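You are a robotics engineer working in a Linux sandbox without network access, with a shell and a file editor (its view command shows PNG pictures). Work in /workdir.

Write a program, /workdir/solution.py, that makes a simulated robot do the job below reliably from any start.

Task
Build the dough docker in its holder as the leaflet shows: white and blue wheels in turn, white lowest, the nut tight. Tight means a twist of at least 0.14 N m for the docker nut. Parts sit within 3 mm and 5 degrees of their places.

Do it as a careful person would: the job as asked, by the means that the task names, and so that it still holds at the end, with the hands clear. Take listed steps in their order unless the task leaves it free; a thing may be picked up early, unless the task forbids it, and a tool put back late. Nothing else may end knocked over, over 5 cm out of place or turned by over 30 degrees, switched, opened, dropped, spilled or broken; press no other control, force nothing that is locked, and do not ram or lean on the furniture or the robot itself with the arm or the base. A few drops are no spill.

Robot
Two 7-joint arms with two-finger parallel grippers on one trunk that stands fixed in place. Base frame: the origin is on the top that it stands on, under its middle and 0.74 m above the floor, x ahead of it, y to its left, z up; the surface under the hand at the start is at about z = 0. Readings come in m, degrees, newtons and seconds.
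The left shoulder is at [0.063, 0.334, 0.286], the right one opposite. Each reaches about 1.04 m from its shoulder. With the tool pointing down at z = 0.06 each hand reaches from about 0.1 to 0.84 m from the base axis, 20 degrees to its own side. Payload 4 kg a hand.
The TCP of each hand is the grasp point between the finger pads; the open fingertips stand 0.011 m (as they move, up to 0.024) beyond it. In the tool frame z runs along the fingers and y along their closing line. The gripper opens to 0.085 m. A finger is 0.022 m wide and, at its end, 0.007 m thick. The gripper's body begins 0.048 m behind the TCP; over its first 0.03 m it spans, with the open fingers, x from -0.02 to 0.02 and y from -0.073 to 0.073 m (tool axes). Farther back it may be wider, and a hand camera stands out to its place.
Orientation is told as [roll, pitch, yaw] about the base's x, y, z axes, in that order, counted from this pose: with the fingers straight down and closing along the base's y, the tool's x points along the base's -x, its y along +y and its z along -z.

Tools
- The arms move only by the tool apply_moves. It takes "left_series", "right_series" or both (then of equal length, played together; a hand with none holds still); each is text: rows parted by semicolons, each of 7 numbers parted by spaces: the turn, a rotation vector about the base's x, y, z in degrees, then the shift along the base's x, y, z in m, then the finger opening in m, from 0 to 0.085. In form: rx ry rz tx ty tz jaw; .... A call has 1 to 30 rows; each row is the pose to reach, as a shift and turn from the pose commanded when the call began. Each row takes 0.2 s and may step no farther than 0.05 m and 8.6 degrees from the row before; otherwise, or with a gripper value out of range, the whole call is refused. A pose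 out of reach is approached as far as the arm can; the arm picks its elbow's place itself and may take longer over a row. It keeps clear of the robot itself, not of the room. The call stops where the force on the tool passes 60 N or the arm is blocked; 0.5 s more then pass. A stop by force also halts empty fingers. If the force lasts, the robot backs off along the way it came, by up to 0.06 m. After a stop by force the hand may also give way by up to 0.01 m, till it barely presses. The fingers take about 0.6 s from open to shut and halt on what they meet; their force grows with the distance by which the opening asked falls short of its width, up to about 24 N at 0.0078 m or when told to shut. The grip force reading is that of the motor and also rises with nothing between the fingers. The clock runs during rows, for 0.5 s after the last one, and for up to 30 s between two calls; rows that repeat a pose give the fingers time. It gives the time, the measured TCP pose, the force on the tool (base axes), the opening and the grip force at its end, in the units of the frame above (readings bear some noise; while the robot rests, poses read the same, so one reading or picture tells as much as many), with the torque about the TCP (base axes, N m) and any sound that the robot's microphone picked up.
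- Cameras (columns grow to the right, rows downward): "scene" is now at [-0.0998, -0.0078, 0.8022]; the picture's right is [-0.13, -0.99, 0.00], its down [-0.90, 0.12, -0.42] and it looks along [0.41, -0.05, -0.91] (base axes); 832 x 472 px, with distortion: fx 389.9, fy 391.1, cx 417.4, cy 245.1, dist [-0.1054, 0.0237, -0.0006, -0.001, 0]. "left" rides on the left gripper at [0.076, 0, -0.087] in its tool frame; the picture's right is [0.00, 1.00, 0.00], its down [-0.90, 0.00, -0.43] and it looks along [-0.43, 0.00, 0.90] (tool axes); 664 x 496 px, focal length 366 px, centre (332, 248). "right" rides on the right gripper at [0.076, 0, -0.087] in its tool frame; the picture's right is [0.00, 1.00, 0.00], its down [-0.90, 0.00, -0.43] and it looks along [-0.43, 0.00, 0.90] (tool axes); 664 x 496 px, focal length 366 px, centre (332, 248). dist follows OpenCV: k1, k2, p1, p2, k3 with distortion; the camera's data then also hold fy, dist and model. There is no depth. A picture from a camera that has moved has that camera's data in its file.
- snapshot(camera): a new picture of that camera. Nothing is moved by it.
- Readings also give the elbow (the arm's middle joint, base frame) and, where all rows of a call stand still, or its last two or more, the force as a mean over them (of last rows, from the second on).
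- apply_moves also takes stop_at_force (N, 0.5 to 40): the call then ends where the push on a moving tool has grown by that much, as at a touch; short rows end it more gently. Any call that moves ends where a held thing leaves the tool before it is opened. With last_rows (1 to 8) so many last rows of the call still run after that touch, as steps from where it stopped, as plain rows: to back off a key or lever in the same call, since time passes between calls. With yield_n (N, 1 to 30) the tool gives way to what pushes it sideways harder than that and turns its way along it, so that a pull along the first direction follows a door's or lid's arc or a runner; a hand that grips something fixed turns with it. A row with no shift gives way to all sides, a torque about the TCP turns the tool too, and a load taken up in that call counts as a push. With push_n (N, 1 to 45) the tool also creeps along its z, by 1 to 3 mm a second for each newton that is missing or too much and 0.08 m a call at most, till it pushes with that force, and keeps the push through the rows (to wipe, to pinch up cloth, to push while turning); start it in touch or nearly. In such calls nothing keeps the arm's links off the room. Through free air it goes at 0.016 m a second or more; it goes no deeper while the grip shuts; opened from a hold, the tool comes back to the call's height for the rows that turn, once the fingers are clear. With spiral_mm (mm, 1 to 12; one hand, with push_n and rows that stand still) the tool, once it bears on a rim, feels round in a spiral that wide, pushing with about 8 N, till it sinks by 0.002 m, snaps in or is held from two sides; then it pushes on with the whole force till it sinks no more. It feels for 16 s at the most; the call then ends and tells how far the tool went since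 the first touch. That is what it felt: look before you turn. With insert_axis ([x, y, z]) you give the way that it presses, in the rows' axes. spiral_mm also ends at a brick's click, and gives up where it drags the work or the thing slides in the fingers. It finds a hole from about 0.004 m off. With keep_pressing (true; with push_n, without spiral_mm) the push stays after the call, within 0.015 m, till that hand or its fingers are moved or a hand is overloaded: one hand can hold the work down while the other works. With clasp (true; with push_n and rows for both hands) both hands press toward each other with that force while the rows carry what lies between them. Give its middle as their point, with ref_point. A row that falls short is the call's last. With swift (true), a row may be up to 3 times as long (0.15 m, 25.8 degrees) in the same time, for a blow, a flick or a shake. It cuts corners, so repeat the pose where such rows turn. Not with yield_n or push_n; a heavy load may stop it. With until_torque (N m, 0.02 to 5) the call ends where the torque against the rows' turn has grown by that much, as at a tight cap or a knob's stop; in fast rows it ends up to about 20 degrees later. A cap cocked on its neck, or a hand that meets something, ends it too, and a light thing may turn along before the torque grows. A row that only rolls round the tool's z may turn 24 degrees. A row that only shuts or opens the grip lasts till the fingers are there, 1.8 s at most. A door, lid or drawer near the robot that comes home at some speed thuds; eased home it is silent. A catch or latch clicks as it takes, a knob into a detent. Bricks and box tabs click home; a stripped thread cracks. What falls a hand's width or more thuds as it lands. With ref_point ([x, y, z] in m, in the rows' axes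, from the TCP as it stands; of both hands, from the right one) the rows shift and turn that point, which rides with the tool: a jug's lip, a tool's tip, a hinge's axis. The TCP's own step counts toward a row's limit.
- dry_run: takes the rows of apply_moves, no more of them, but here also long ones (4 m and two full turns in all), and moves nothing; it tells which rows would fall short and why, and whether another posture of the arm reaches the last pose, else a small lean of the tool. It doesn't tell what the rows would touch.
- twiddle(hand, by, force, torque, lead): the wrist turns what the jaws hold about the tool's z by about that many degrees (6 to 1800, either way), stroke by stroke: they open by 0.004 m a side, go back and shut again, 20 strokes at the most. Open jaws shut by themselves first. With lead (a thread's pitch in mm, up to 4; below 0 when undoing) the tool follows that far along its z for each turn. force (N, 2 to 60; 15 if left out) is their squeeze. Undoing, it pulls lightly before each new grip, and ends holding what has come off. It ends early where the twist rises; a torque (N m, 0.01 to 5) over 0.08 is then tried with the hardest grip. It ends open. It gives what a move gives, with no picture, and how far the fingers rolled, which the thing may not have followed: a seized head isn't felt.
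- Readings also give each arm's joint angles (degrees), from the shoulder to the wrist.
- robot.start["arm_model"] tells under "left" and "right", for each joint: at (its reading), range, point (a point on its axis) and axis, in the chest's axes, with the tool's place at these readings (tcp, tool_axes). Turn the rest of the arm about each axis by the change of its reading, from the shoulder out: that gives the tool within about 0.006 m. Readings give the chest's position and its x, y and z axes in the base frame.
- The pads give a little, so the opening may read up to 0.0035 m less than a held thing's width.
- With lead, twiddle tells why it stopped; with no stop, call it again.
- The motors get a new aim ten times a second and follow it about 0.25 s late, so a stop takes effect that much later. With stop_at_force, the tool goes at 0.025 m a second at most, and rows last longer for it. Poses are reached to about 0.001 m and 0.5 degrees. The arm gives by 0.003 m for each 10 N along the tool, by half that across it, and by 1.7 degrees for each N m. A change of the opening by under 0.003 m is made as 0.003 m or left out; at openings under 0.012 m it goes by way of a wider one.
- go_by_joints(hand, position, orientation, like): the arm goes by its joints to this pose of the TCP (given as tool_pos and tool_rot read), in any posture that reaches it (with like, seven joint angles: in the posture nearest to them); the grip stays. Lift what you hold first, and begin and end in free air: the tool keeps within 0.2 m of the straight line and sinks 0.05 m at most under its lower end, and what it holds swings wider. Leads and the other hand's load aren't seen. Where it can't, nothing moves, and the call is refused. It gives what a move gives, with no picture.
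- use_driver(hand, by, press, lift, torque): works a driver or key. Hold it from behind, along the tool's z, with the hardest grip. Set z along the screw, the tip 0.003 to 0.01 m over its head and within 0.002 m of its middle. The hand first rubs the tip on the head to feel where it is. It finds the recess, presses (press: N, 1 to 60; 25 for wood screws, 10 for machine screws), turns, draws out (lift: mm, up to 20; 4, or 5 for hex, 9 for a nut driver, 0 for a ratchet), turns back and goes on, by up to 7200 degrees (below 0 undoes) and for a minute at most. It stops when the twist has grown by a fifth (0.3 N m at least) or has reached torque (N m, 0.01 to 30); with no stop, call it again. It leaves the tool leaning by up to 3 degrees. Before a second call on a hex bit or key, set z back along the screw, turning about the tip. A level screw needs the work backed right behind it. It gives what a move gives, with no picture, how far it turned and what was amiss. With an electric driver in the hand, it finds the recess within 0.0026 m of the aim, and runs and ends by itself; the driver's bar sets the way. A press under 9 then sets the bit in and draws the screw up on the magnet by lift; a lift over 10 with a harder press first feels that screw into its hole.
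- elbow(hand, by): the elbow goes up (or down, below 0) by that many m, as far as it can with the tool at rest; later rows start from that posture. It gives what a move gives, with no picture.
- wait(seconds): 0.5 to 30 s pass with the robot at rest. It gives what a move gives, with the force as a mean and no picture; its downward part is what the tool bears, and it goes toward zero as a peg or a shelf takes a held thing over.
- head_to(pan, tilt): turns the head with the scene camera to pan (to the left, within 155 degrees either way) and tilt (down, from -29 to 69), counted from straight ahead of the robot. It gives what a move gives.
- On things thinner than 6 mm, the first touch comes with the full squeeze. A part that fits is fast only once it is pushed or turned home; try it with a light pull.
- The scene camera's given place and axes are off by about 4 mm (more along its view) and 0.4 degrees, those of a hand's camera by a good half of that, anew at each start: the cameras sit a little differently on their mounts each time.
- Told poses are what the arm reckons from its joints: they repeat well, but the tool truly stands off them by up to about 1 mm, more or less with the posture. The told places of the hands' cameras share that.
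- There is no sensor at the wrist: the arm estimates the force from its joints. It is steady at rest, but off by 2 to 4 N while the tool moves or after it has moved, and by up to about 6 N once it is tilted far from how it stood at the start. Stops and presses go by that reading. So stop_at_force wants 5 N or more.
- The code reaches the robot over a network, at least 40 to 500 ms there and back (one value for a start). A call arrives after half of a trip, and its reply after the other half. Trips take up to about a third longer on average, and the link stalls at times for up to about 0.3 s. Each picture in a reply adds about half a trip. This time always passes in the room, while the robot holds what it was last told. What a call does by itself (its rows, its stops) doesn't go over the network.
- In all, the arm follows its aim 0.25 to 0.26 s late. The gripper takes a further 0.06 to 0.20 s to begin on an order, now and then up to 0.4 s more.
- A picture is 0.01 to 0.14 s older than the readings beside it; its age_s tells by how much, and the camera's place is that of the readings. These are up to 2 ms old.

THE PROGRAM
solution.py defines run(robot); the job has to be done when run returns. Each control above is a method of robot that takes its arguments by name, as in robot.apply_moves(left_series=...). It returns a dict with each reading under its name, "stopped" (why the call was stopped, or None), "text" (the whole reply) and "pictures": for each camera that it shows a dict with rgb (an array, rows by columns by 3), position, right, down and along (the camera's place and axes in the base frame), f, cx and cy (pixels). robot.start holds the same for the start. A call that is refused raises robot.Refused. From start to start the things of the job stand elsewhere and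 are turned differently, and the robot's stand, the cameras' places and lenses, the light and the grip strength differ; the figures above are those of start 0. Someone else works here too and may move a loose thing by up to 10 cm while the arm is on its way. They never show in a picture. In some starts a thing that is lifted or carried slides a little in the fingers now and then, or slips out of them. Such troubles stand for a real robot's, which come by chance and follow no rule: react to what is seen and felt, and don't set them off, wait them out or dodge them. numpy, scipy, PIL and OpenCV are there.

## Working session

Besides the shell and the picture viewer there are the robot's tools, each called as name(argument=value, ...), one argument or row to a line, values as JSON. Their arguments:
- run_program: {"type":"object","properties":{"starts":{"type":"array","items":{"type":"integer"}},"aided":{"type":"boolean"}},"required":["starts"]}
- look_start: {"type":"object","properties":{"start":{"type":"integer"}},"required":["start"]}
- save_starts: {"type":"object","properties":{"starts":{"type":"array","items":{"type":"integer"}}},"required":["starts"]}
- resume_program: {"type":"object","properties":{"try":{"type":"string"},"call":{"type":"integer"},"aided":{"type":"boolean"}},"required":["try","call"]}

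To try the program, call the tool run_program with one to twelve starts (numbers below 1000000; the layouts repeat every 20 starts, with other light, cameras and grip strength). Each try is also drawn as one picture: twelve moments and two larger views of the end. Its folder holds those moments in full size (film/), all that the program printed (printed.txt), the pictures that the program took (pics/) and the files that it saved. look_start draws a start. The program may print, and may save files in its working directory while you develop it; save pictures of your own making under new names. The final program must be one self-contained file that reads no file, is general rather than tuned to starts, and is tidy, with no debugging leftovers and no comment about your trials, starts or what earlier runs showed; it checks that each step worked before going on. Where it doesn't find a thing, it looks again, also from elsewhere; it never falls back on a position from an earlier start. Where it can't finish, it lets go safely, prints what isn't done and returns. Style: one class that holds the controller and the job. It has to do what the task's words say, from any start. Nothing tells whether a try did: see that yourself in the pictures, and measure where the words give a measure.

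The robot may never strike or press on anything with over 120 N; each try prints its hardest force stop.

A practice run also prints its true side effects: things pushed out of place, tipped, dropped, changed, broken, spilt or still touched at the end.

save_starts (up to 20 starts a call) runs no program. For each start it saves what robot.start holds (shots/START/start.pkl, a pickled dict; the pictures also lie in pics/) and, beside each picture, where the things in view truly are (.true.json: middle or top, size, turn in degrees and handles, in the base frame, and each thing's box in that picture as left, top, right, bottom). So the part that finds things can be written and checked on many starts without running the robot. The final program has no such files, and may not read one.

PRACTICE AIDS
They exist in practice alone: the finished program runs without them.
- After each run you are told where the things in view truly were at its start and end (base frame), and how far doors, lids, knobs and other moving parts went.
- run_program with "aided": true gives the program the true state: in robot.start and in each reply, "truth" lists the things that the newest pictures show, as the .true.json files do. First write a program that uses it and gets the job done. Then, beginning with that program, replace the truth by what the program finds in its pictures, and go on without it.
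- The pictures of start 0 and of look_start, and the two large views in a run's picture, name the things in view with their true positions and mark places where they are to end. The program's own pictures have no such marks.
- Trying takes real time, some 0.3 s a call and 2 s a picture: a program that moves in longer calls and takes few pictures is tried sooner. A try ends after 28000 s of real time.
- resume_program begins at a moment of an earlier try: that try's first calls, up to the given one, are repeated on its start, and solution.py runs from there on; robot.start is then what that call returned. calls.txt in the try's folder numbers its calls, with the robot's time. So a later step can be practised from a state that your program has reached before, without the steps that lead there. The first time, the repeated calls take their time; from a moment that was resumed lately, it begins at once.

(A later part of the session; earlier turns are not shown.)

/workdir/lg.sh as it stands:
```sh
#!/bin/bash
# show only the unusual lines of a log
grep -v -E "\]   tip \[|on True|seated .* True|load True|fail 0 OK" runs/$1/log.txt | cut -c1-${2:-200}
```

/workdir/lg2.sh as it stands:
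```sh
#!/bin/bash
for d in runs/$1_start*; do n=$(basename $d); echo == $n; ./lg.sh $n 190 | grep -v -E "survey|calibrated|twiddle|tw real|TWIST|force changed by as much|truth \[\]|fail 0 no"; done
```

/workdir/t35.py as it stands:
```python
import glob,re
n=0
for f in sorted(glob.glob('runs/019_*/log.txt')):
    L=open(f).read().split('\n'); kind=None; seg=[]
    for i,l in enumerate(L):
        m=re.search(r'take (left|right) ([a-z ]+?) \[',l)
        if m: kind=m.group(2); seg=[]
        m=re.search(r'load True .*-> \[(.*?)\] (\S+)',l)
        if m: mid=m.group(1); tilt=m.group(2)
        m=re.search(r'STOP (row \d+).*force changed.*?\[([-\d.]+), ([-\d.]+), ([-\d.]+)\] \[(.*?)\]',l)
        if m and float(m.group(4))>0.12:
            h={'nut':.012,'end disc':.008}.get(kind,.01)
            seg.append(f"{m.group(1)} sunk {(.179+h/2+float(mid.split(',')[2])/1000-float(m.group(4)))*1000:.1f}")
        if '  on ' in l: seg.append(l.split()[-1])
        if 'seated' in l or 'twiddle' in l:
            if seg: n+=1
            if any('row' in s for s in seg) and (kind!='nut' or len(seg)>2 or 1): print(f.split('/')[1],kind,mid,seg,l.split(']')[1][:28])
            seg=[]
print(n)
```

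run_program(
  starts=[1200,2301,3402,4503,5605,6708,7809,8910,9011,10112,11213,12314],
)

```text
start 1200: the program ran to its end; ended at 768 s after 333 calls; force stops 0; side effects: none; picture: runs/020_start1200/film.png
truly, at the start (base frame, m): end disc middle [0.1, -0.066, 0.004], turned 96.0 degrees; white pin wheel middle [0.077, -0.138, 0.005], turned 7.0 degrees; wheel spacer middle [0.129, 0.223, 0.005], turned 146.0 degrees; blue pin wheel middle [0.214, -0.008, 0.005], turned 22.0 degrees; wheel spacer middle [0.212, 0.174, 0.005], turned -40.0 degrees; white pin wheel middle [0.103, 0.051, 0.005], turned -53.0 degrees; wheel spacer middle [0.152, -0.227, 0.005], turned 66.0 degrees; blue pin wheel middle [0.303, 0.294, 0.005], turned 2.0 degrees; wheel spacer middle [0.18, -0.33, 0.005], turned -123.0 degrees; white pin wheel middle [0.281, 0.087, 0.005], turned 20.0 degrees; wheel spacer middle [0.26, -0.11, 0.005], turned 88.0 degrees; blue pin wheel middle [0.401, 0.152, 0.005], turned 98.0 degrees; end disc middle [0.249, -0.23, 0.004], turned -179.0 degrees; docker nut middle [0.245, -0.168, 0.006], turned -177.0 degrees; leaflet middle [0.517, -0.113, 0.133], turned -88.0 degrees; docker frame middle [0.345, -0.122, 0.097], turned -90.0 degrees
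truly, at the end (base frame, m): end disc middle [0.345, -0.032, 0.159], turned 5.0 degrees; white pin wheel middle [0.345, -0.033, 0.09], turned 15.0 degrees; blue pin wheel middle [0.345, -0.033, 0.071], turned 25.0 degrees; white pin wheel middle [0.345, -0.033, 0.13], turned -134.0 degrees; blue pin wheel middle [0.345, -0.032, 0.15], turned 23.0 degrees; white pin wheel middle [0.345, -0.032, 0.051], turned 8.0 degrees; blue pin wheel middle [0.345, -0.033, 0.11], turned 114.0 degrees; docker nut middle [0.345, -0.033, 0.172], turned -122.0 degrees
The dough docker is built; its nut withstands 0.24 N m.

start 2301: the program ran to its end; ended at 627 s after 307 calls; force stops 0; side effects: none; picture: runs/020_start2301/film.png
truly, at the start (base frame, m): end disc middle [0.238, 0.031, 0.004], turned 15.0 degrees; white pin wheel middle [0.309, 0.251, 0.005], turned 91.0 degrees; wheel spacer middle [0.412, 0.211, 0.005], turned -26.0 degrees; blue pin wheel middle [0.327, 0.158, 0.005], turned -78.0 degrees; wheel spacer middle [0.256, -0.172, 0.005], turned 122.0 degrees; white pin wheel middle [0.465, 0.048, 0.005], turned -10.0 degrees; wheel spacer middle [0.235, -0.115, 0.005], turned -164.0 degrees; blue pin wheel middle [0.397, 0.285, 0.005], turned 88.0 degrees; wheel spacer middle [0.287, 0.02, 0.005], turned -65.0 degrees; white pin wheel middle [0.442, 0.142, 0.005], turned -120.0 degrees; wheel spacer middle [0.425, -0.214, 0.005], turned -133.0 degrees; blue pin wheel middle [0.494, 0.3, 0.005], turned 47.0 degrees; end disc middle [0.169, 0.027, 0.004], turned -180.0 degrees; docker nut middle [0.307, -0.172, 0.006], turned -152.0 degrees; docker frame middle [0.395, -0.072, 0.097], turned -90.0 degrees; leaflet middle [0.621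, -0.017, 0.133], turned -91.0 degrees
truly, at the end (base frame, m): white pin wheel middle [0.395, 0.018, 0.13], turned 74.0 degrees; blue pin wheel middle [0.395, 0.018, 0.071], turned -93.0 degrees; white pin wheel middle [0.395, 0.018, 0.051], turned -14.0 degrees; blue pin wheel middle [0.395, 0.018, 0.11], turned 67.0 degrees; white pin wheel middle [0.395, 0.018, 0.09], turned -136.0 degrees; blue pin wheel middle [0.395, 0.018, 0.15], turned 23.0 degrees; end disc middle [0.396, 0.018, 0.159], turned -172.0 degrees; docker nut middle [0.395, 0.018, 0.172], turned -122.0 degrees
The dough docker is built; its nut withstands 0.42 N m.

start 3402: the program ran to its end; ended at 705 s after 329 calls; force stops 0; side effects: none; picture: runs/020_start3402/film.png
truly, at the start (base frame, m): end disc middle [0.231, -0.125, 0.004], turned 168.0 degrees; white pin wheel middle [0.273, -0.298, 0.005], turned -177.0 degrees; wheel spacer middle [0.256, -0.211, 0.005], turned -136.0 degrees; blue pin wheel middle [0.222, -0.039, 0.005], turned 111.0 degrees; wheel spacer middle [0.412, -0.166, 0.005], turned -38.0 degrees; white pin wheel middle [0.371, 0.066, 0.005], turned -44.0 degrees; wheel spacer middle [0.181, -0.221, 0.005], turned 178.0 degrees; blue pin wheel middle [0.02, 0.156, 0.005], turned -166.0 degrees; wheel spacer middle [0.426, -0.282, 0.005], turned 139.0 degrees; white pin wheel middle [0.203, 0.264, 0.005], turned 34.0 degrees; wheel spacer middle [0.099, -0.197, 0.005], turned 120.0 degrees; blue pin wheel middle [0.275, 0.102, 0.005], turned 11.0 degrees; end disc middle [0.424, -0.013, 0.004], turned 70.0 degrees; docker nut middle [0.365, -0.325, 0.006], turned 97.0 degrees; docker frame middle [0.345, -0.122, 0.097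], turned -90.0 degrees; leaflet middle [0.564, -0.052, 0.133], turned -90.0 degrees
truly, at the end (base frame, m): end disc middle [0.346, -0.033, 0.159], turned 141.0 degrees; white pin wheel middle [0.345, -0.033, 0.09], turned -104.0 degrees; blue pin wheel middle [0.345, -0.033, 0.071], turned 112.0 degrees; wheel spacer middle [0.345, -0.032, 0.14], turned -4.0 degrees; white pin wheel middle [0.345, -0.032, 0.051], turned -85.0 degrees; blue pin wheel middle [0.345, -0.032, 0.15], turned 158.0 degrees; white pin wheel middle [0.345, -0.032, 0.13], turned -15.0 degrees; wheel spacer middle [0.345, -0.032, 0.12], turned 102.0 degrees; blue pin wheel middle [0.345, -0.032, 0.11], turned 23.0 degrees; docker nut middle [0.345, -0.033, 0.172], turned -173.0 degrees
The dough docker is built; its nut withstands 0.21 N m.

start 4503: the program ran to its end; ended at 689 s after 329 calls; force stops 0; side effects: none; picture: runs/020_start4503/film.png
truly, at the start (base frame, m): end disc middle [0.115, -0.081, 0.004], turned -34.0 degrees; white pin wheel middle [0.297, 0.005, 0.005], turned -77.0 degrees; wheel spacer middle [0.078, -0.2, 0.005], turned -56.0 degrees; blue pin wheel middle [0.413, -0.136, 0.005], turned -113.0 degrees; wheel spacer middle [0.244, -0.19, 0.005], turned 96.0 degrees; white pin wheel middle [0.263, 0.116, 0.005], turned 46.0 degrees; wheel spacer middle [0.283, -0.306, 0.005], turned 15.0 degrees; blue pin wheel middle [0.103, 0.168, 0.005], turned 31.0 degrees; wheel spacer middle [0.162, -0.24, 0.005], turned 54.0 degrees; white pin wheel middle [0.395, 0.055, 0.005], turned -10.0 degrees; wheel spacer middle [0.243, -0.064, 0.005], turned 60.0 degrees; blue pin wheel middle [0.399, 0.15, 0.005], turned 121.0 degrees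; end disc middle [0.222, -0.365, 0.004], turned -124.0 degrees; docker nut middle [0.369, -0.434, 0.006], turned 89.0 degrees; leaflet middle [0.564, -0.152, 0.133], turned -90.0 degrees; docker frame middle [0.345, -0.222, 0.097], turned -90.0 degrees
truly, at the end (base frame, m): white pin wheel middle [0.346, -0.132, 0.051], turned -103.0 degrees; blue pin wheel middle [0.345, -0.133, 0.071], turned -112.0 degrees; white pin wheel middle [0.346, -0.132, 0.13], turned 44.0 degrees; blue pin wheel middle [0.345, -0.133, 0.15], turned -24.0 degrees; white pin wheel middle [0.346, -0.132, 0.09], turned -45.0 degrees; blue pin wheel middle [0.345, -0.133, 0.11], turned 67.0 degrees; end disc middle [0.345, -0.133, 0.159], turned -73.0 degrees; docker nut middle [0.345, -0.133, 0.172], turned 149.0 degrees
The dough docker is built; its nut withstands 0.26 N m.

start 5605: the program ran to its end; ended at 741 s after 349 calls; force stops 0; side effects: none; picture: runs/020_start5605/film.png
truly, at the start (base frame, m): end disc middle [0.247, -0.001, 0.004], turned -90.0 degrees; white pin wheel middle [0.356, 0.371, 0.005], turned -83.0 degrees; wheel spacer middle [0.308, -0.068, 0.005], turned 166.0 degrees; blue pin wheel middle [0.463, 0.098, 0.005], turned -134.0 degrees; wheel spacer middle [0.257, 0.422, 0.005], turned -162.0 degrees; white pin wheel middle [0.309, 0.27, 0.005], turned -151.0 degrees; wheel spacer middle [0.279, -0.215, 0.005], turned 12.0 degrees; blue pin wheel middle [0.466, 0.402, 0.005], turned -119.0 degrees; wheel spacer middle [0.212, 0.155, 0.005], turned -13.0 degrees; white pin wheel middle [0.211, 0.277, 0.005], turned -98.0 degrees; wheel spacer middle [0.187, 0.028, 0.005], turned 135.0 degrees; blue pin wheel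 middle [0.462, 0.278, 0.005], turned -161.0 degrees; end disc middle [0.111, -0.021, 0.004], turned 42.0 degrees; docker nut middle [0.337, 0.142, 0.006], turned 92.0 degrees; docker frame middle [0.395, 0.028, 0.097], turned -90.0 degrees; leaflet middle [0.614, 0.098, 0.133], turned -90.0 degrees
truly, at the end (base frame, m): white pin wheel middle [0.395, 0.118, 0.13], turned -106.0 degrees; blue pin wheel middle [0.395, 0.118, 0.071], turned -150.0 degrees; white pin wheel middle [0.395, 0.118, 0.09], turned -168.0 degrees; blue pin wheel middle [0.395, 0.118, 0.15], turned -158.0 degrees; white pin wheel middle [0.395, 0.118, 0.051], turned -163.0 degrees; blue pin wheel middle [0.395, 0.118, 0.11], turned 157.0 degrees; end disc middle [0.395, 0.118, 0.159], turned 40.0 degrees; docker nut middle [0.395, 0.118, 0.172], turned -178.0 degrees
The dough docker is built; its nut withstands 0.20 N m.

start 6708: the program ran to its end; ended at 777 s after 333 calls; force stops 0; side effects: none; picture: runs/020_start6708/film.png
truly, at the start (base frame, m): end disc middle [0.302, 0.144, 0.004], turned -129.0 degrees; white pin wheel middle [0.15, -0.045, 0.005], turned 161.0 degrees; wheel spacer middle [0.402, 0.016, 0.005], turned 2.0 degrees; blue pin wheel middle [0.223, 0.221, 0.005], turned -163.0 degrees; wheel spacer middle [0.209, -0.368, 0.005], turned 93.0 degrees; white pin wheel middle [0.212, 0.085, 0.005], turned 108.0 degrees; wheel spacer middle [0.273, -0.008, 0.005], turned -124.0 degrees; blue pin wheel middle [0.075, 0.111, 0.005], turned -116.0 degrees; wheel spacer middle [0.112, -0.121, 0.005], turned 145.0 degrees; white pin wheel middle [0.23, -0.145, 0.005], turned -74.0 degrees; wheel spacer middle [0.406, -0.114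, 0.005], turned -127.0 degrees; blue pin wheel middle [0.398, 0.242, 0.005], turned -52.0 degrees; end disc middle [0.091, -0.205, 0.004], turned -85.0 degrees; docker nut middle [0.191, -0.226, 0.006], turned -70.0 degrees; docker frame middle [0.345, -0.122, 0.097], turned -90.0 degrees; copper hopper middle [0.39, 0.408, 0.022], turned -90.0 degrees
truly, at the end (base frame, m): white pin wheel middle [0.345, -0.033, 0.09], turned 138.0 degrees; blue pin wheel middle [0.345, -0.033, 0.071], turned -157.0 degrees; white pin wheel middle [0.345, -0.033, 0.051], turned 74.0 degrees; blue pin wheel middle [0.345, -0.033, 0.15], turned -156.0 degrees; white pin wheel middle [0.345, -0.033, 0.13], turned -14.0 degrees; blue pin wheel middle [0.345, -0.033, 0.11], turned -67.0 degrees; end disc middle [0.345, -0.033, 0.159], turned -115.0 degrees; docker nut middle [0.345, -0.033, 0.172], turned -18.0 degrees
The dough docker is built; its nut withstands 0.24 N m.

start 7809: the program ran to its end; ended at 767 s after 344 calls; force stops 0; side effects: none; picture: runs/020_start7809/film.png
truly, at the start (base frame, m): end disc middle [0.109, -0.101, 0.004], turned -146.0 degrees; white pin wheel middle [0.189, 0.236, 0.005], turned -9.0 degrees; wheel spacer middle [0.003, 0.149, 0.005], turned -62.0 degrees; blue pin wheel middle [0.167, -0.025, 0.005], turned 138.0 degrees; wheel spacer middle [0.254, 0.064, 0.005], turned -85.0 degrees; white pin wheel middle [0.33, 0.307, 0.005], turned -20.0 degrees; wheel spacer middle [0.429, -0.153, 0.005], turned 116.0 degrees; blue pin wheel middle [0.166, 0.365, 0.005], turned -177.0 degrees; wheel spacer middle [0.362, 0.147, 0.005], turned -119.0 degrees; white pin wheel middle [0.281, 0.208, 0.005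], turned 38.0 degrees; wheel spacer middle [0.25, -0.158, 0.005], turned -34.0 degrees; blue pin wheel middle [0.465, 0.331, 0.005], turned -102.0 degrees; end disc middle [0.406, 0.218, 0.004], turned -119.0 degrees; docker nut middle [0.151, 0.147, 0.006], turned 24.0 degrees; leaflet middle [0.565, 0.065, 0.133], turned -88.0 degrees; docker frame middle [0.345, -0.022, 0.097], turned -90.0 degrees
truly, at the end (base frame, m): end disc middle [0.345, 0.068, 0.159], turned -70.0 degrees; white pin wheel middle [0.345, 0.068, 0.13], turned -75.0 degrees; blue pin wheel middle [0.345, 0.068, 0.071], turned 163.0 degrees; white pin wheel middle [0.345, 0.068, 0.09], turned -67.0 degrees; blue pin wheel middle [0.345, 0.068, 0.15], turned -154.0 degrees; white pin wheel middle [0.345, 0.068, 0.051], turned 17.0 degrees; blue pin wheel middle [0.345, 0.068, 0.11], turned 158.0 degrees; docker nut middle [0.345, 0.068, 0.172], turned 22.0 degrees
The dough docker is built; its nut withstands 0.26 N m.

start 8910: the program ran to its end; ended at 761 s after 334 calls; force stops 0; side effects: none; picture: runs/020_start8910/film.png
truly, at the start (base frame, m): end disc middle [0.319, -0.37, 0.004], turned -139.0 degrees; white pin wheel middle [0.179, -0.022, 0.005], turned 45.0 degrees; wheel spacer middle [0.296, -0.126, 0.005], turned -165.0 degrees; blue pin wheel middle [0.336, 0.154, 0.005], turned -124.0 degrees; wheel spacer middle [0.49, -0.151, 0.005], turned -7.0 degrees; white pin wheel middle [0.442, 0.138, 0.005], turned 24.0 degrees; wheel spacer middle [0.293, -0.19, 0.005], turned -54.0 degrees; blue pin wheel middle [0.149, 0.218, 0.005], turned -167.0 degrees; wheel spacer middle [0.254, -0.316, 0.005], turned 159.0 degrees; white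 pin wheel middle [0.193, -0.108, 0.005], turned -93.0 degrees; wheel spacer middle [0.315, -0.007, 0.005], turned 97.0 degrees; blue pin wheel middle [0.466, 0.32, 0.005], turned 163.0 degrees; end disc middle [0.465, -0.09, 0.004], turned -173.0 degrees; docker nut middle [0.271, -0.076, 0.006], turned -32.0 degrees; docker frame middle [0.395, -0.072, 0.097], turned -90.0 degrees; leaflet middle [0.614, -0.002, 0.133], turned -90.0 degrees
truly, at the end (base frame, m): white pin wheel middle [0.395, 0.018, 0.051], turned 15.0 degrees; blue pin wheel middle [0.395, 0.018, 0.071], turned -151.0 degrees; white pin wheel middle [0.395, 0.018, 0.09], turned 45.0 degrees; blue pin wheel middle [0.395, 0.018, 0.11], turned -156.0 degrees; white pin wheel middle [0.395, 0.018, 0.13], turned -134.0 degrees; blue pin wheel middle [0.395, 0.018, 0.15], turned 158.0 degrees; end disc middle [0.395, 0.018, 0.159], turned 157.0 degrees; docker nut middle [0.395, 0.018, 0.172], turned 1.0 degrees
The dough docker is built; its nut withstands 0.20 N m.

start 9011: the program ran to its end; ended at 742 s after 341 calls; force stops 0; side effects: none; picture: runs/020_start9011/film.png
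truly, at the start (base frame, m): end disc middle [0.41, -0.072, 0.004], turned -88.0 degrees; white pin wheel middle [0.129, 0.159, 0.005], turned 165.0 degrees; blue pin wheel middle [0.274, -0.11, 0.005], turned 147.0 degrees; wheel spacer middle [0.411, -0.125, 0.005], turned 147.0 degrees; white pin wheel middle [0.376, 0.015, 0.005], turned -20.0 degrees; wheel spacer middle [0.277, -0.293, 0.005], turned -178.0 degrees; blue pin wheel middle [0.23, 0.153, 0.005], turned -146.0 degrees; wheel spacer middle [0.298, -0.426, 0.005], turned -149.0 degrees; white pin wheel middle [0.278, 0.004, 0.005], turned -28.0 degrees; wheel spacer middle [0.105, -0.163, 0.005], turned -100.0 degrees; blue pin wheel middle [0.387, 0.121, 0.005], turned 124.0 degrees; end disc middle [0.272, -0.363, 0.004], turned -122.0 degrees; docker nut middle [0.248, -0.199, 0.006], turned -170.0 degrees; leaflet middle [0.555, -0.194, 0.133], turned -93.0 degrees; docker frame middle [0.345, -0.222, 0.097], turned -90.0 degrees
truly, at the end (base frame, m): white pin wheel middle [0.345, -0.132, 0.13], turned 165.0 degrees; blue pin wheel middle [0.345, -0.132, 0.071], turned -21.0 degrees; white pin wheel middle [0.345, -0.132, 0.09], turned -45.0 degrees; blue pin wheel middle [0.345, -0.132, 0.15], turned 157.0 degrees; white pin wheel middle [0.345, -0.132, 0.051], turned -44.0 degrees; blue pin wheel middle [0.345, -0.132, 0.11], turned 67.0 degrees; end disc middle [0.345, -0.132, 0.159], turned -110.0 degrees; docker nut middle [0.345, -0.132, 0.172], turned -109.0 degrees
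The dough docker is built; its nut withstands 0.22 N m.

start 10112: the program ran to its end; ended at 927 s after 396 calls; force stops 0; side effects: none; picture: runs/020_start10112/film.png
truly, at the start (base frame, m): end disc middle [0.473, -0.107, 0.004], turned 11.0 degrees; white pin wheel middle [0.183, 0.301, 0.005], turned -59.0 degrees; wheel spacer middle [0.45, 0.129, 0.005], turned -161.0 degrees; blue pin wheel middle [0.468, -0.035, 0.005], turned -81.0 degrees; wheel spacer middle [0.252, -0.057, 0.005], turned -23.0 degrees; white pin wheel middle [0.3, 0.199, 0.005], turned -56.0 degrees; wheel spacer middle [0.193, -0.113, 0.005], turned 106.0 degrees; blue pin wheel middle [0.157, 0.102, 0.005], turned 30.0 degrees; wheel spacer middle [0.412, -0.237, 0.005], turned 176.0 degrees; white pin wheel middle [0.348, 0.112, 0.005], turned 96.0 degrees; wheel spacer middle [0.328, -0.19, 0.005], turned 69.0 degrees; blue pin wheel middle [0.467, 0.269, 0.005], turned -53.0 degrees; end disc middle [0.239, -0.223, 0.004], turned -19.0 degrees; docker nut middle [0.228, 0.01, 0.006], turned 167.0 degrees; docker frame middle [0.395, -0.072, 0.097], turned -90.0 degrees; leaflet middle [0.614, -0.002, 0.133], turned -90.0 degrees
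truly, at the end (base frame, m): white pin wheel middle [0.395, 0.018, 0.13], turned -75.0 degrees; blue pin wheel middle [0.395, 0.018, 0.071], turned -104.0 degrees; white pin wheel middle [0.395, 0.018, 0.09], turned -77.0 degrees; blue pin wheel middle [0.395, 0.018, 0.15], turned -21.0 degrees; wheel spacer middle [0.395, 0.018, 0.12], turned 113.0 degrees; white pin wheel middle [0.395, 0.018, 0.051], turned 100.0 degrees; wheel spacer middle [0.395, 0.018, 0.14], turned -172.0 degrees; blue pin wheel middle [0.395, 0.018, 0.11], turned -67.0 degrees; end disc middle [0.395, 0.018, 0.159], turned -35.0 degrees; docker nut middle [0.395, 0.018, 0.172], turned 168.0 degrees
The dough docker is built; its nut withstands 0.23 N m.

start 11213: the program ran to its end; ended at 731 s after 325 calls; force stops 0; side effects: none; picture: runs/020_start11213/film.png
truly, at the start (base frame, m): end disc middle [0.285, -0.214, 0.004], turned 66.0 degrees; white pin wheel middle [0.086, 0.176, 0.005], turned 111.0 degrees; wheel spacer middle [0.481, 0.157, 0.005], turned -144.0 degrees; blue pin wheel middle [0.342, 0.26, 0.005], turned -90.0 degrees; wheel spacer middle [0.343, 0.019, 0.005], turned -151.0 degrees; white pin wheel middle [0.47, 0.084, 0.005], turned 172.0 degrees; wheel spacer middle [0.411, -0.125, 0.005], turned -158.0 degrees; blue pin wheel middle [0.274, 0.005, 0.005], turned -71.0 degrees; wheel spacer middle [0.216, 0.139, 0.005], turned 154.0 degrees; white pin wheel middle [0.466, 0.243, 0.005], turned -151.0 degrees; wheel spacer middle [0.341, 0.192, 0.005], turned 136.0 degrees; blue pin wheel middle [0.455, 0.409, 0.005], turned -12.0 degrees; end disc middle [0.317, 0.09, 0.004], turned 70.0 degrees; docker nut middle [0.124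, -0.049, 0.006], turned 15.0 degrees; docker frame middle [0.395, 0.028, 0.097], turned -90.0 degrees; leaflet middle [0.618, 0.02, 0.133], turned -90.0 degrees
truly, at the end (base frame, m): end disc middle [0.395, 0.118, 0.159], turned 137.0 degrees; white pin wheel middle [0.395, 0.118, 0.13], turned 75.0 degrees; blue pin wheel middle [0.395, 0.118, 0.071], turned -114.0 degrees; white pin wheel middle [0.395, 0.118, 0.051], turned 166.0 degrees; blue pin wheel middle [0.395, 0.118, 0.11], turned -22.0 degrees; white pin wheel middle [0.395, 0.118, 0.09], turned -166.0 degrees; blue pin wheel middle [0.395, 0.118, 0.15], turned -67.0 degrees; docker nut middle [0.395, 0.118, 0.172], turned 87.0 degrees
The dough docker is built; its nut withstands 0.22 N m.

start 12314: the program ran to its end; ended at 829 s after 343 calls; force stops 0; side effects: none; picture: runs/020_start12314/film.png
truly, at the start (base frame, m): end disc middle [0.176, 0.243, 0.004], turned -38.0 degrees; white pin wheel middle [0.156, -0.112, 0.005], turned 144.0 degrees; wheel spacer middle [0.145, 0.183, 0.005], turned 39.0 degrees; blue pin wheel middle [0.364, 0.209, 0.005], turned -91.0 degrees; wheel spacer middle [0.19, 0.296, 0.005], turned -27.0 degrees; white pin wheel middle [0.365, 0.341, 0.005], turned -36.0 degrees; wheel spacer middle [0.069, -0.212, 0.005], turned 50.0 degrees; blue pin wheel middle [0.179, 0.397, 0.005], turned -4.0 degrees; wheel spacer middle [0.258, 0.167, 0.005], turned -57.0 degrees; white pin wheel middle [0.135, -0.003, 0.005], turned 9.0 degrees; wheel spacer middle [0.263, 0.056, 0.005], turned 35.0 degrees; blue pin wheel middle [0.413, 0.12, 0.005], turned -91.0 degrees; end disc middle [0.212, 0.05, 0.004], turned 4.0 degrees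; docker nut middle [0.23, -0.122, 0.006], turned 173.0 degrees; docker frame middle [0.345, -0.022, 0.097], turned -90.0 degrees; leaflet middle [0.566, 0.05, 0.133], turned -89.0 degrees
truly, at the end (base frame, m): end disc middle [0.345, 0.067, 0.159], turned -35.0 degrees; white pin wheel middle [0.345, 0.067, 0.09], turned -165.0 degrees; blue pin wheel middle [0.345, 0.067, 0.11], turned -112.0 degrees; wheel spacer middle [0.345, 0.067, 0.14], turned -36.0 degrees; white pin wheel middle [0.345, 0.067, 0.13], turned -105.0 degrees; blue pin wheel middle [0.345, 0.067, 0.15], turned 27.0 degrees; white pin wheel middle [0.345, 0.067, 0.051], turned 46.0 degrees; blue pin wheel middle [0.345, 0.067, 0.071], turned -118.0 degrees; docker nut middle [0.345, 0.067, 0.172], turned -155.0 degrees
The dough docker is built; its nut withstands 0.29 N m.
```

```bash
cd /workdir; ./lg2.sh 020 | cut -c1-170; grep -h TWIST runs/020_*/log.txt | cut -d' ' -f3-; sed -i "s/runs\/019/runs\/020/" t35.py; python3 t35.py | grep -v nut; grep -E "twiddle|tw real" runs/020_start2301/log.txt | tail -6 | cut -c1-260
```

```text
== 020_start10112
[28 67]    go_by_joints STOP stopped (left hand): the held thing left the tool; the commanded pose is now the measured one [0.353, 0.005, 0.2355] [1.4, 1.6, 0.9] ['heard:
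[30 69]   on False
[35 74] seated 0 end disc False []
[35 74] SEARCH end disc 2
[37 78] search -> True
[44 93] take left end disc [248.6, 21.8] moved [-1.1, -0.7] yaw -148 tilt 0 room 12 fail 1 no 0.0416
[280 496] take right end disc [247.9, 21.1] moved [-2.6, 2.0] yaw 170 tilt 0 room 16 fail 1 no 0.042
[284 513] take right end disc [245.4, 23.2] moved [4.1, 0.5] yaw 40 tilt 0 room 10 fail 1 no 0.042
[290 521] take right end disc [249.4, 23.7] moved [0.3, -0.4] yaw 30 tilt 0 room 13 fail 2 no 0.042
[294 536] take right end disc [249.7, 23.2] moved [-5.5, -2.5] yaw -150 tilt -8 room 13 fail 2 no 0.042
[296 540] take right end disc [244.2, 20.7] moved [1.1, 2.5] yaw 170 tilt 0 room 19 fail 2 no 0.042
[298 543] take right end disc [245.3, 23.2] moved [2.2, -0.8] yaw -150 tilt 8 room 10 fail 2 no 0.042
[310 566]   pose end disc 3 [250.0, 21.9] -> [247.5, 21.8, 10.4] [0.38, 0.37, 0.85] 0.82
[313 574]   pose end disc 4 [250.0, 21.9] -> [247.3, 21.9, 10.5] [0.42, 0.33, 0.85] 0.82
[315 579] STRAY end disc [250.0, 21.9] ('right', 8, [247.1, 21.7, 26.4], 8)
[318 587] SET DOWN right
[323 609] take right end disc [247.6, 22.4] moved [0.0, 0.0] yaw 0 tilt 0 room 16 fail 3 no 0.0416
== 020_start11213
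== 020_start1200
== 020_start12314
[244 464] SET DOWN right
== 020_start2301
== 020_start3402
== 020_start4503
== 020_start5605
[40 78] take left white wheel [309.3, 271.5] moved [0.0, 0.0] yaw -166 tilt 0 room 45 fail 1 no 0.0679
[283 444] SET DOWN left
== 020_start6708
[141 272]   tip None
[144 284] take left spacer [111.9, -121.5] moved [0.0, 0.0] yaw -180 tilt 0 room 38 fail 1 no 0.0337
[146 286] take left spacer [147.9, -157.4] moved [0.0, 0.0] yaw 170 tilt 0 room 33 fail 1 no 0.0337
== 020_start7809
[74 131] take left blue wheel [168.2, -22.5] moved [0.0, 0.0] yaw 161 tilt 0 room 34 fail 1 no 0.0676
[76 134] take left blue wheel [163.1, -80.6] moved [0.0, 0.0] yaw 158 tilt 0 room 16 fail 1 no 0.0676
[243 412] SET DOWN right
== 020_start8910
[26 71] take right end disc [319.4, -369.8] moved [0.4, -0.7] yaw 160 tilt 0 room 58 fail 1 no 0.0428
[28 74] take right end disc [319.8, -370.5] moved [0.0, 0.0] yaw 120 tilt 0 room 58 fail 2 no 0.0428
== 020_start9011
[223 375] SET DOWN right
TWIST 0.23 [0.0, 0.12, 0.23, 0.25]
TWIST 0.22 [0.0, 0.11, 0.22, 0.23]
TWIST 0.24 [0.0, 0.0, 0.09, 0.19, 0.24, 0.26]
TWIST 0.29 [0.0, 0.0, 0.18, 0.29, 0.29]
TWIST 0.42 [0.0, 0.01, 0.2, 0.42, 0.42]
TWIST 0.21 [0.0, 0.09, 0.08, 0.18, 0.21, 0.23]
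TWIST 0.26 [0.0, 0.14, 0.26, 0.42]
TWIST 0.2 [0.0, 0.07, 0.18, 0.2, 0.2]
TWIST 0.24 [0.0, 0.0, 0.11, 0.25, 0.24]
TWIST 0.26 [0.0, 0.01, 0.11, 0.26, 0.3]
TWIST 0.2 [0.0, 0.09, 0.18, 0.2, 0.2]
TWIST 0.22 [0.0, 0.0, 0.22, 0.29]
020_start1200 spacer -1.2, -0.3, 23.2 ['row 9 sunk 3.8', 'True']  seated 6 spacer True 
169
[286 582]    twiddle   [0.3946, 0.0173, 0.1915] [-1.6, 0.0, -0.1] ['fingers rolled: 300.0', 'strokes: 3']
[286 582]   tw real 197 [-0.02, -0.23, -0.1] [0.1, -0.8, 59.9] 0.0403
[289 597]    twiddle STOP the twist at the wrist rose to the torque asked for [0.3963, 0.0181, 0.1914] [-1.0, 0.0, 0.2] ['fingers rolled: 70.0', 'strokes: 3']
[289 597]   tw real 118 [-0.05, -0.14, 0.03] [-0.4, 0.1, -16.9] 0.04
[292 610]    twiddle STOP the twist at the wrist rose to the torque asked for [0.3959, 0.0175, 0.1917] [-1.5, -0.4, -0.4] ['fingers rolled: 0.0', 'strokes: 2']
[292 610]   tw real 82 [0.0, -0.23, 0.01] [0.0, 0.1, -16.8] 0.0389
```

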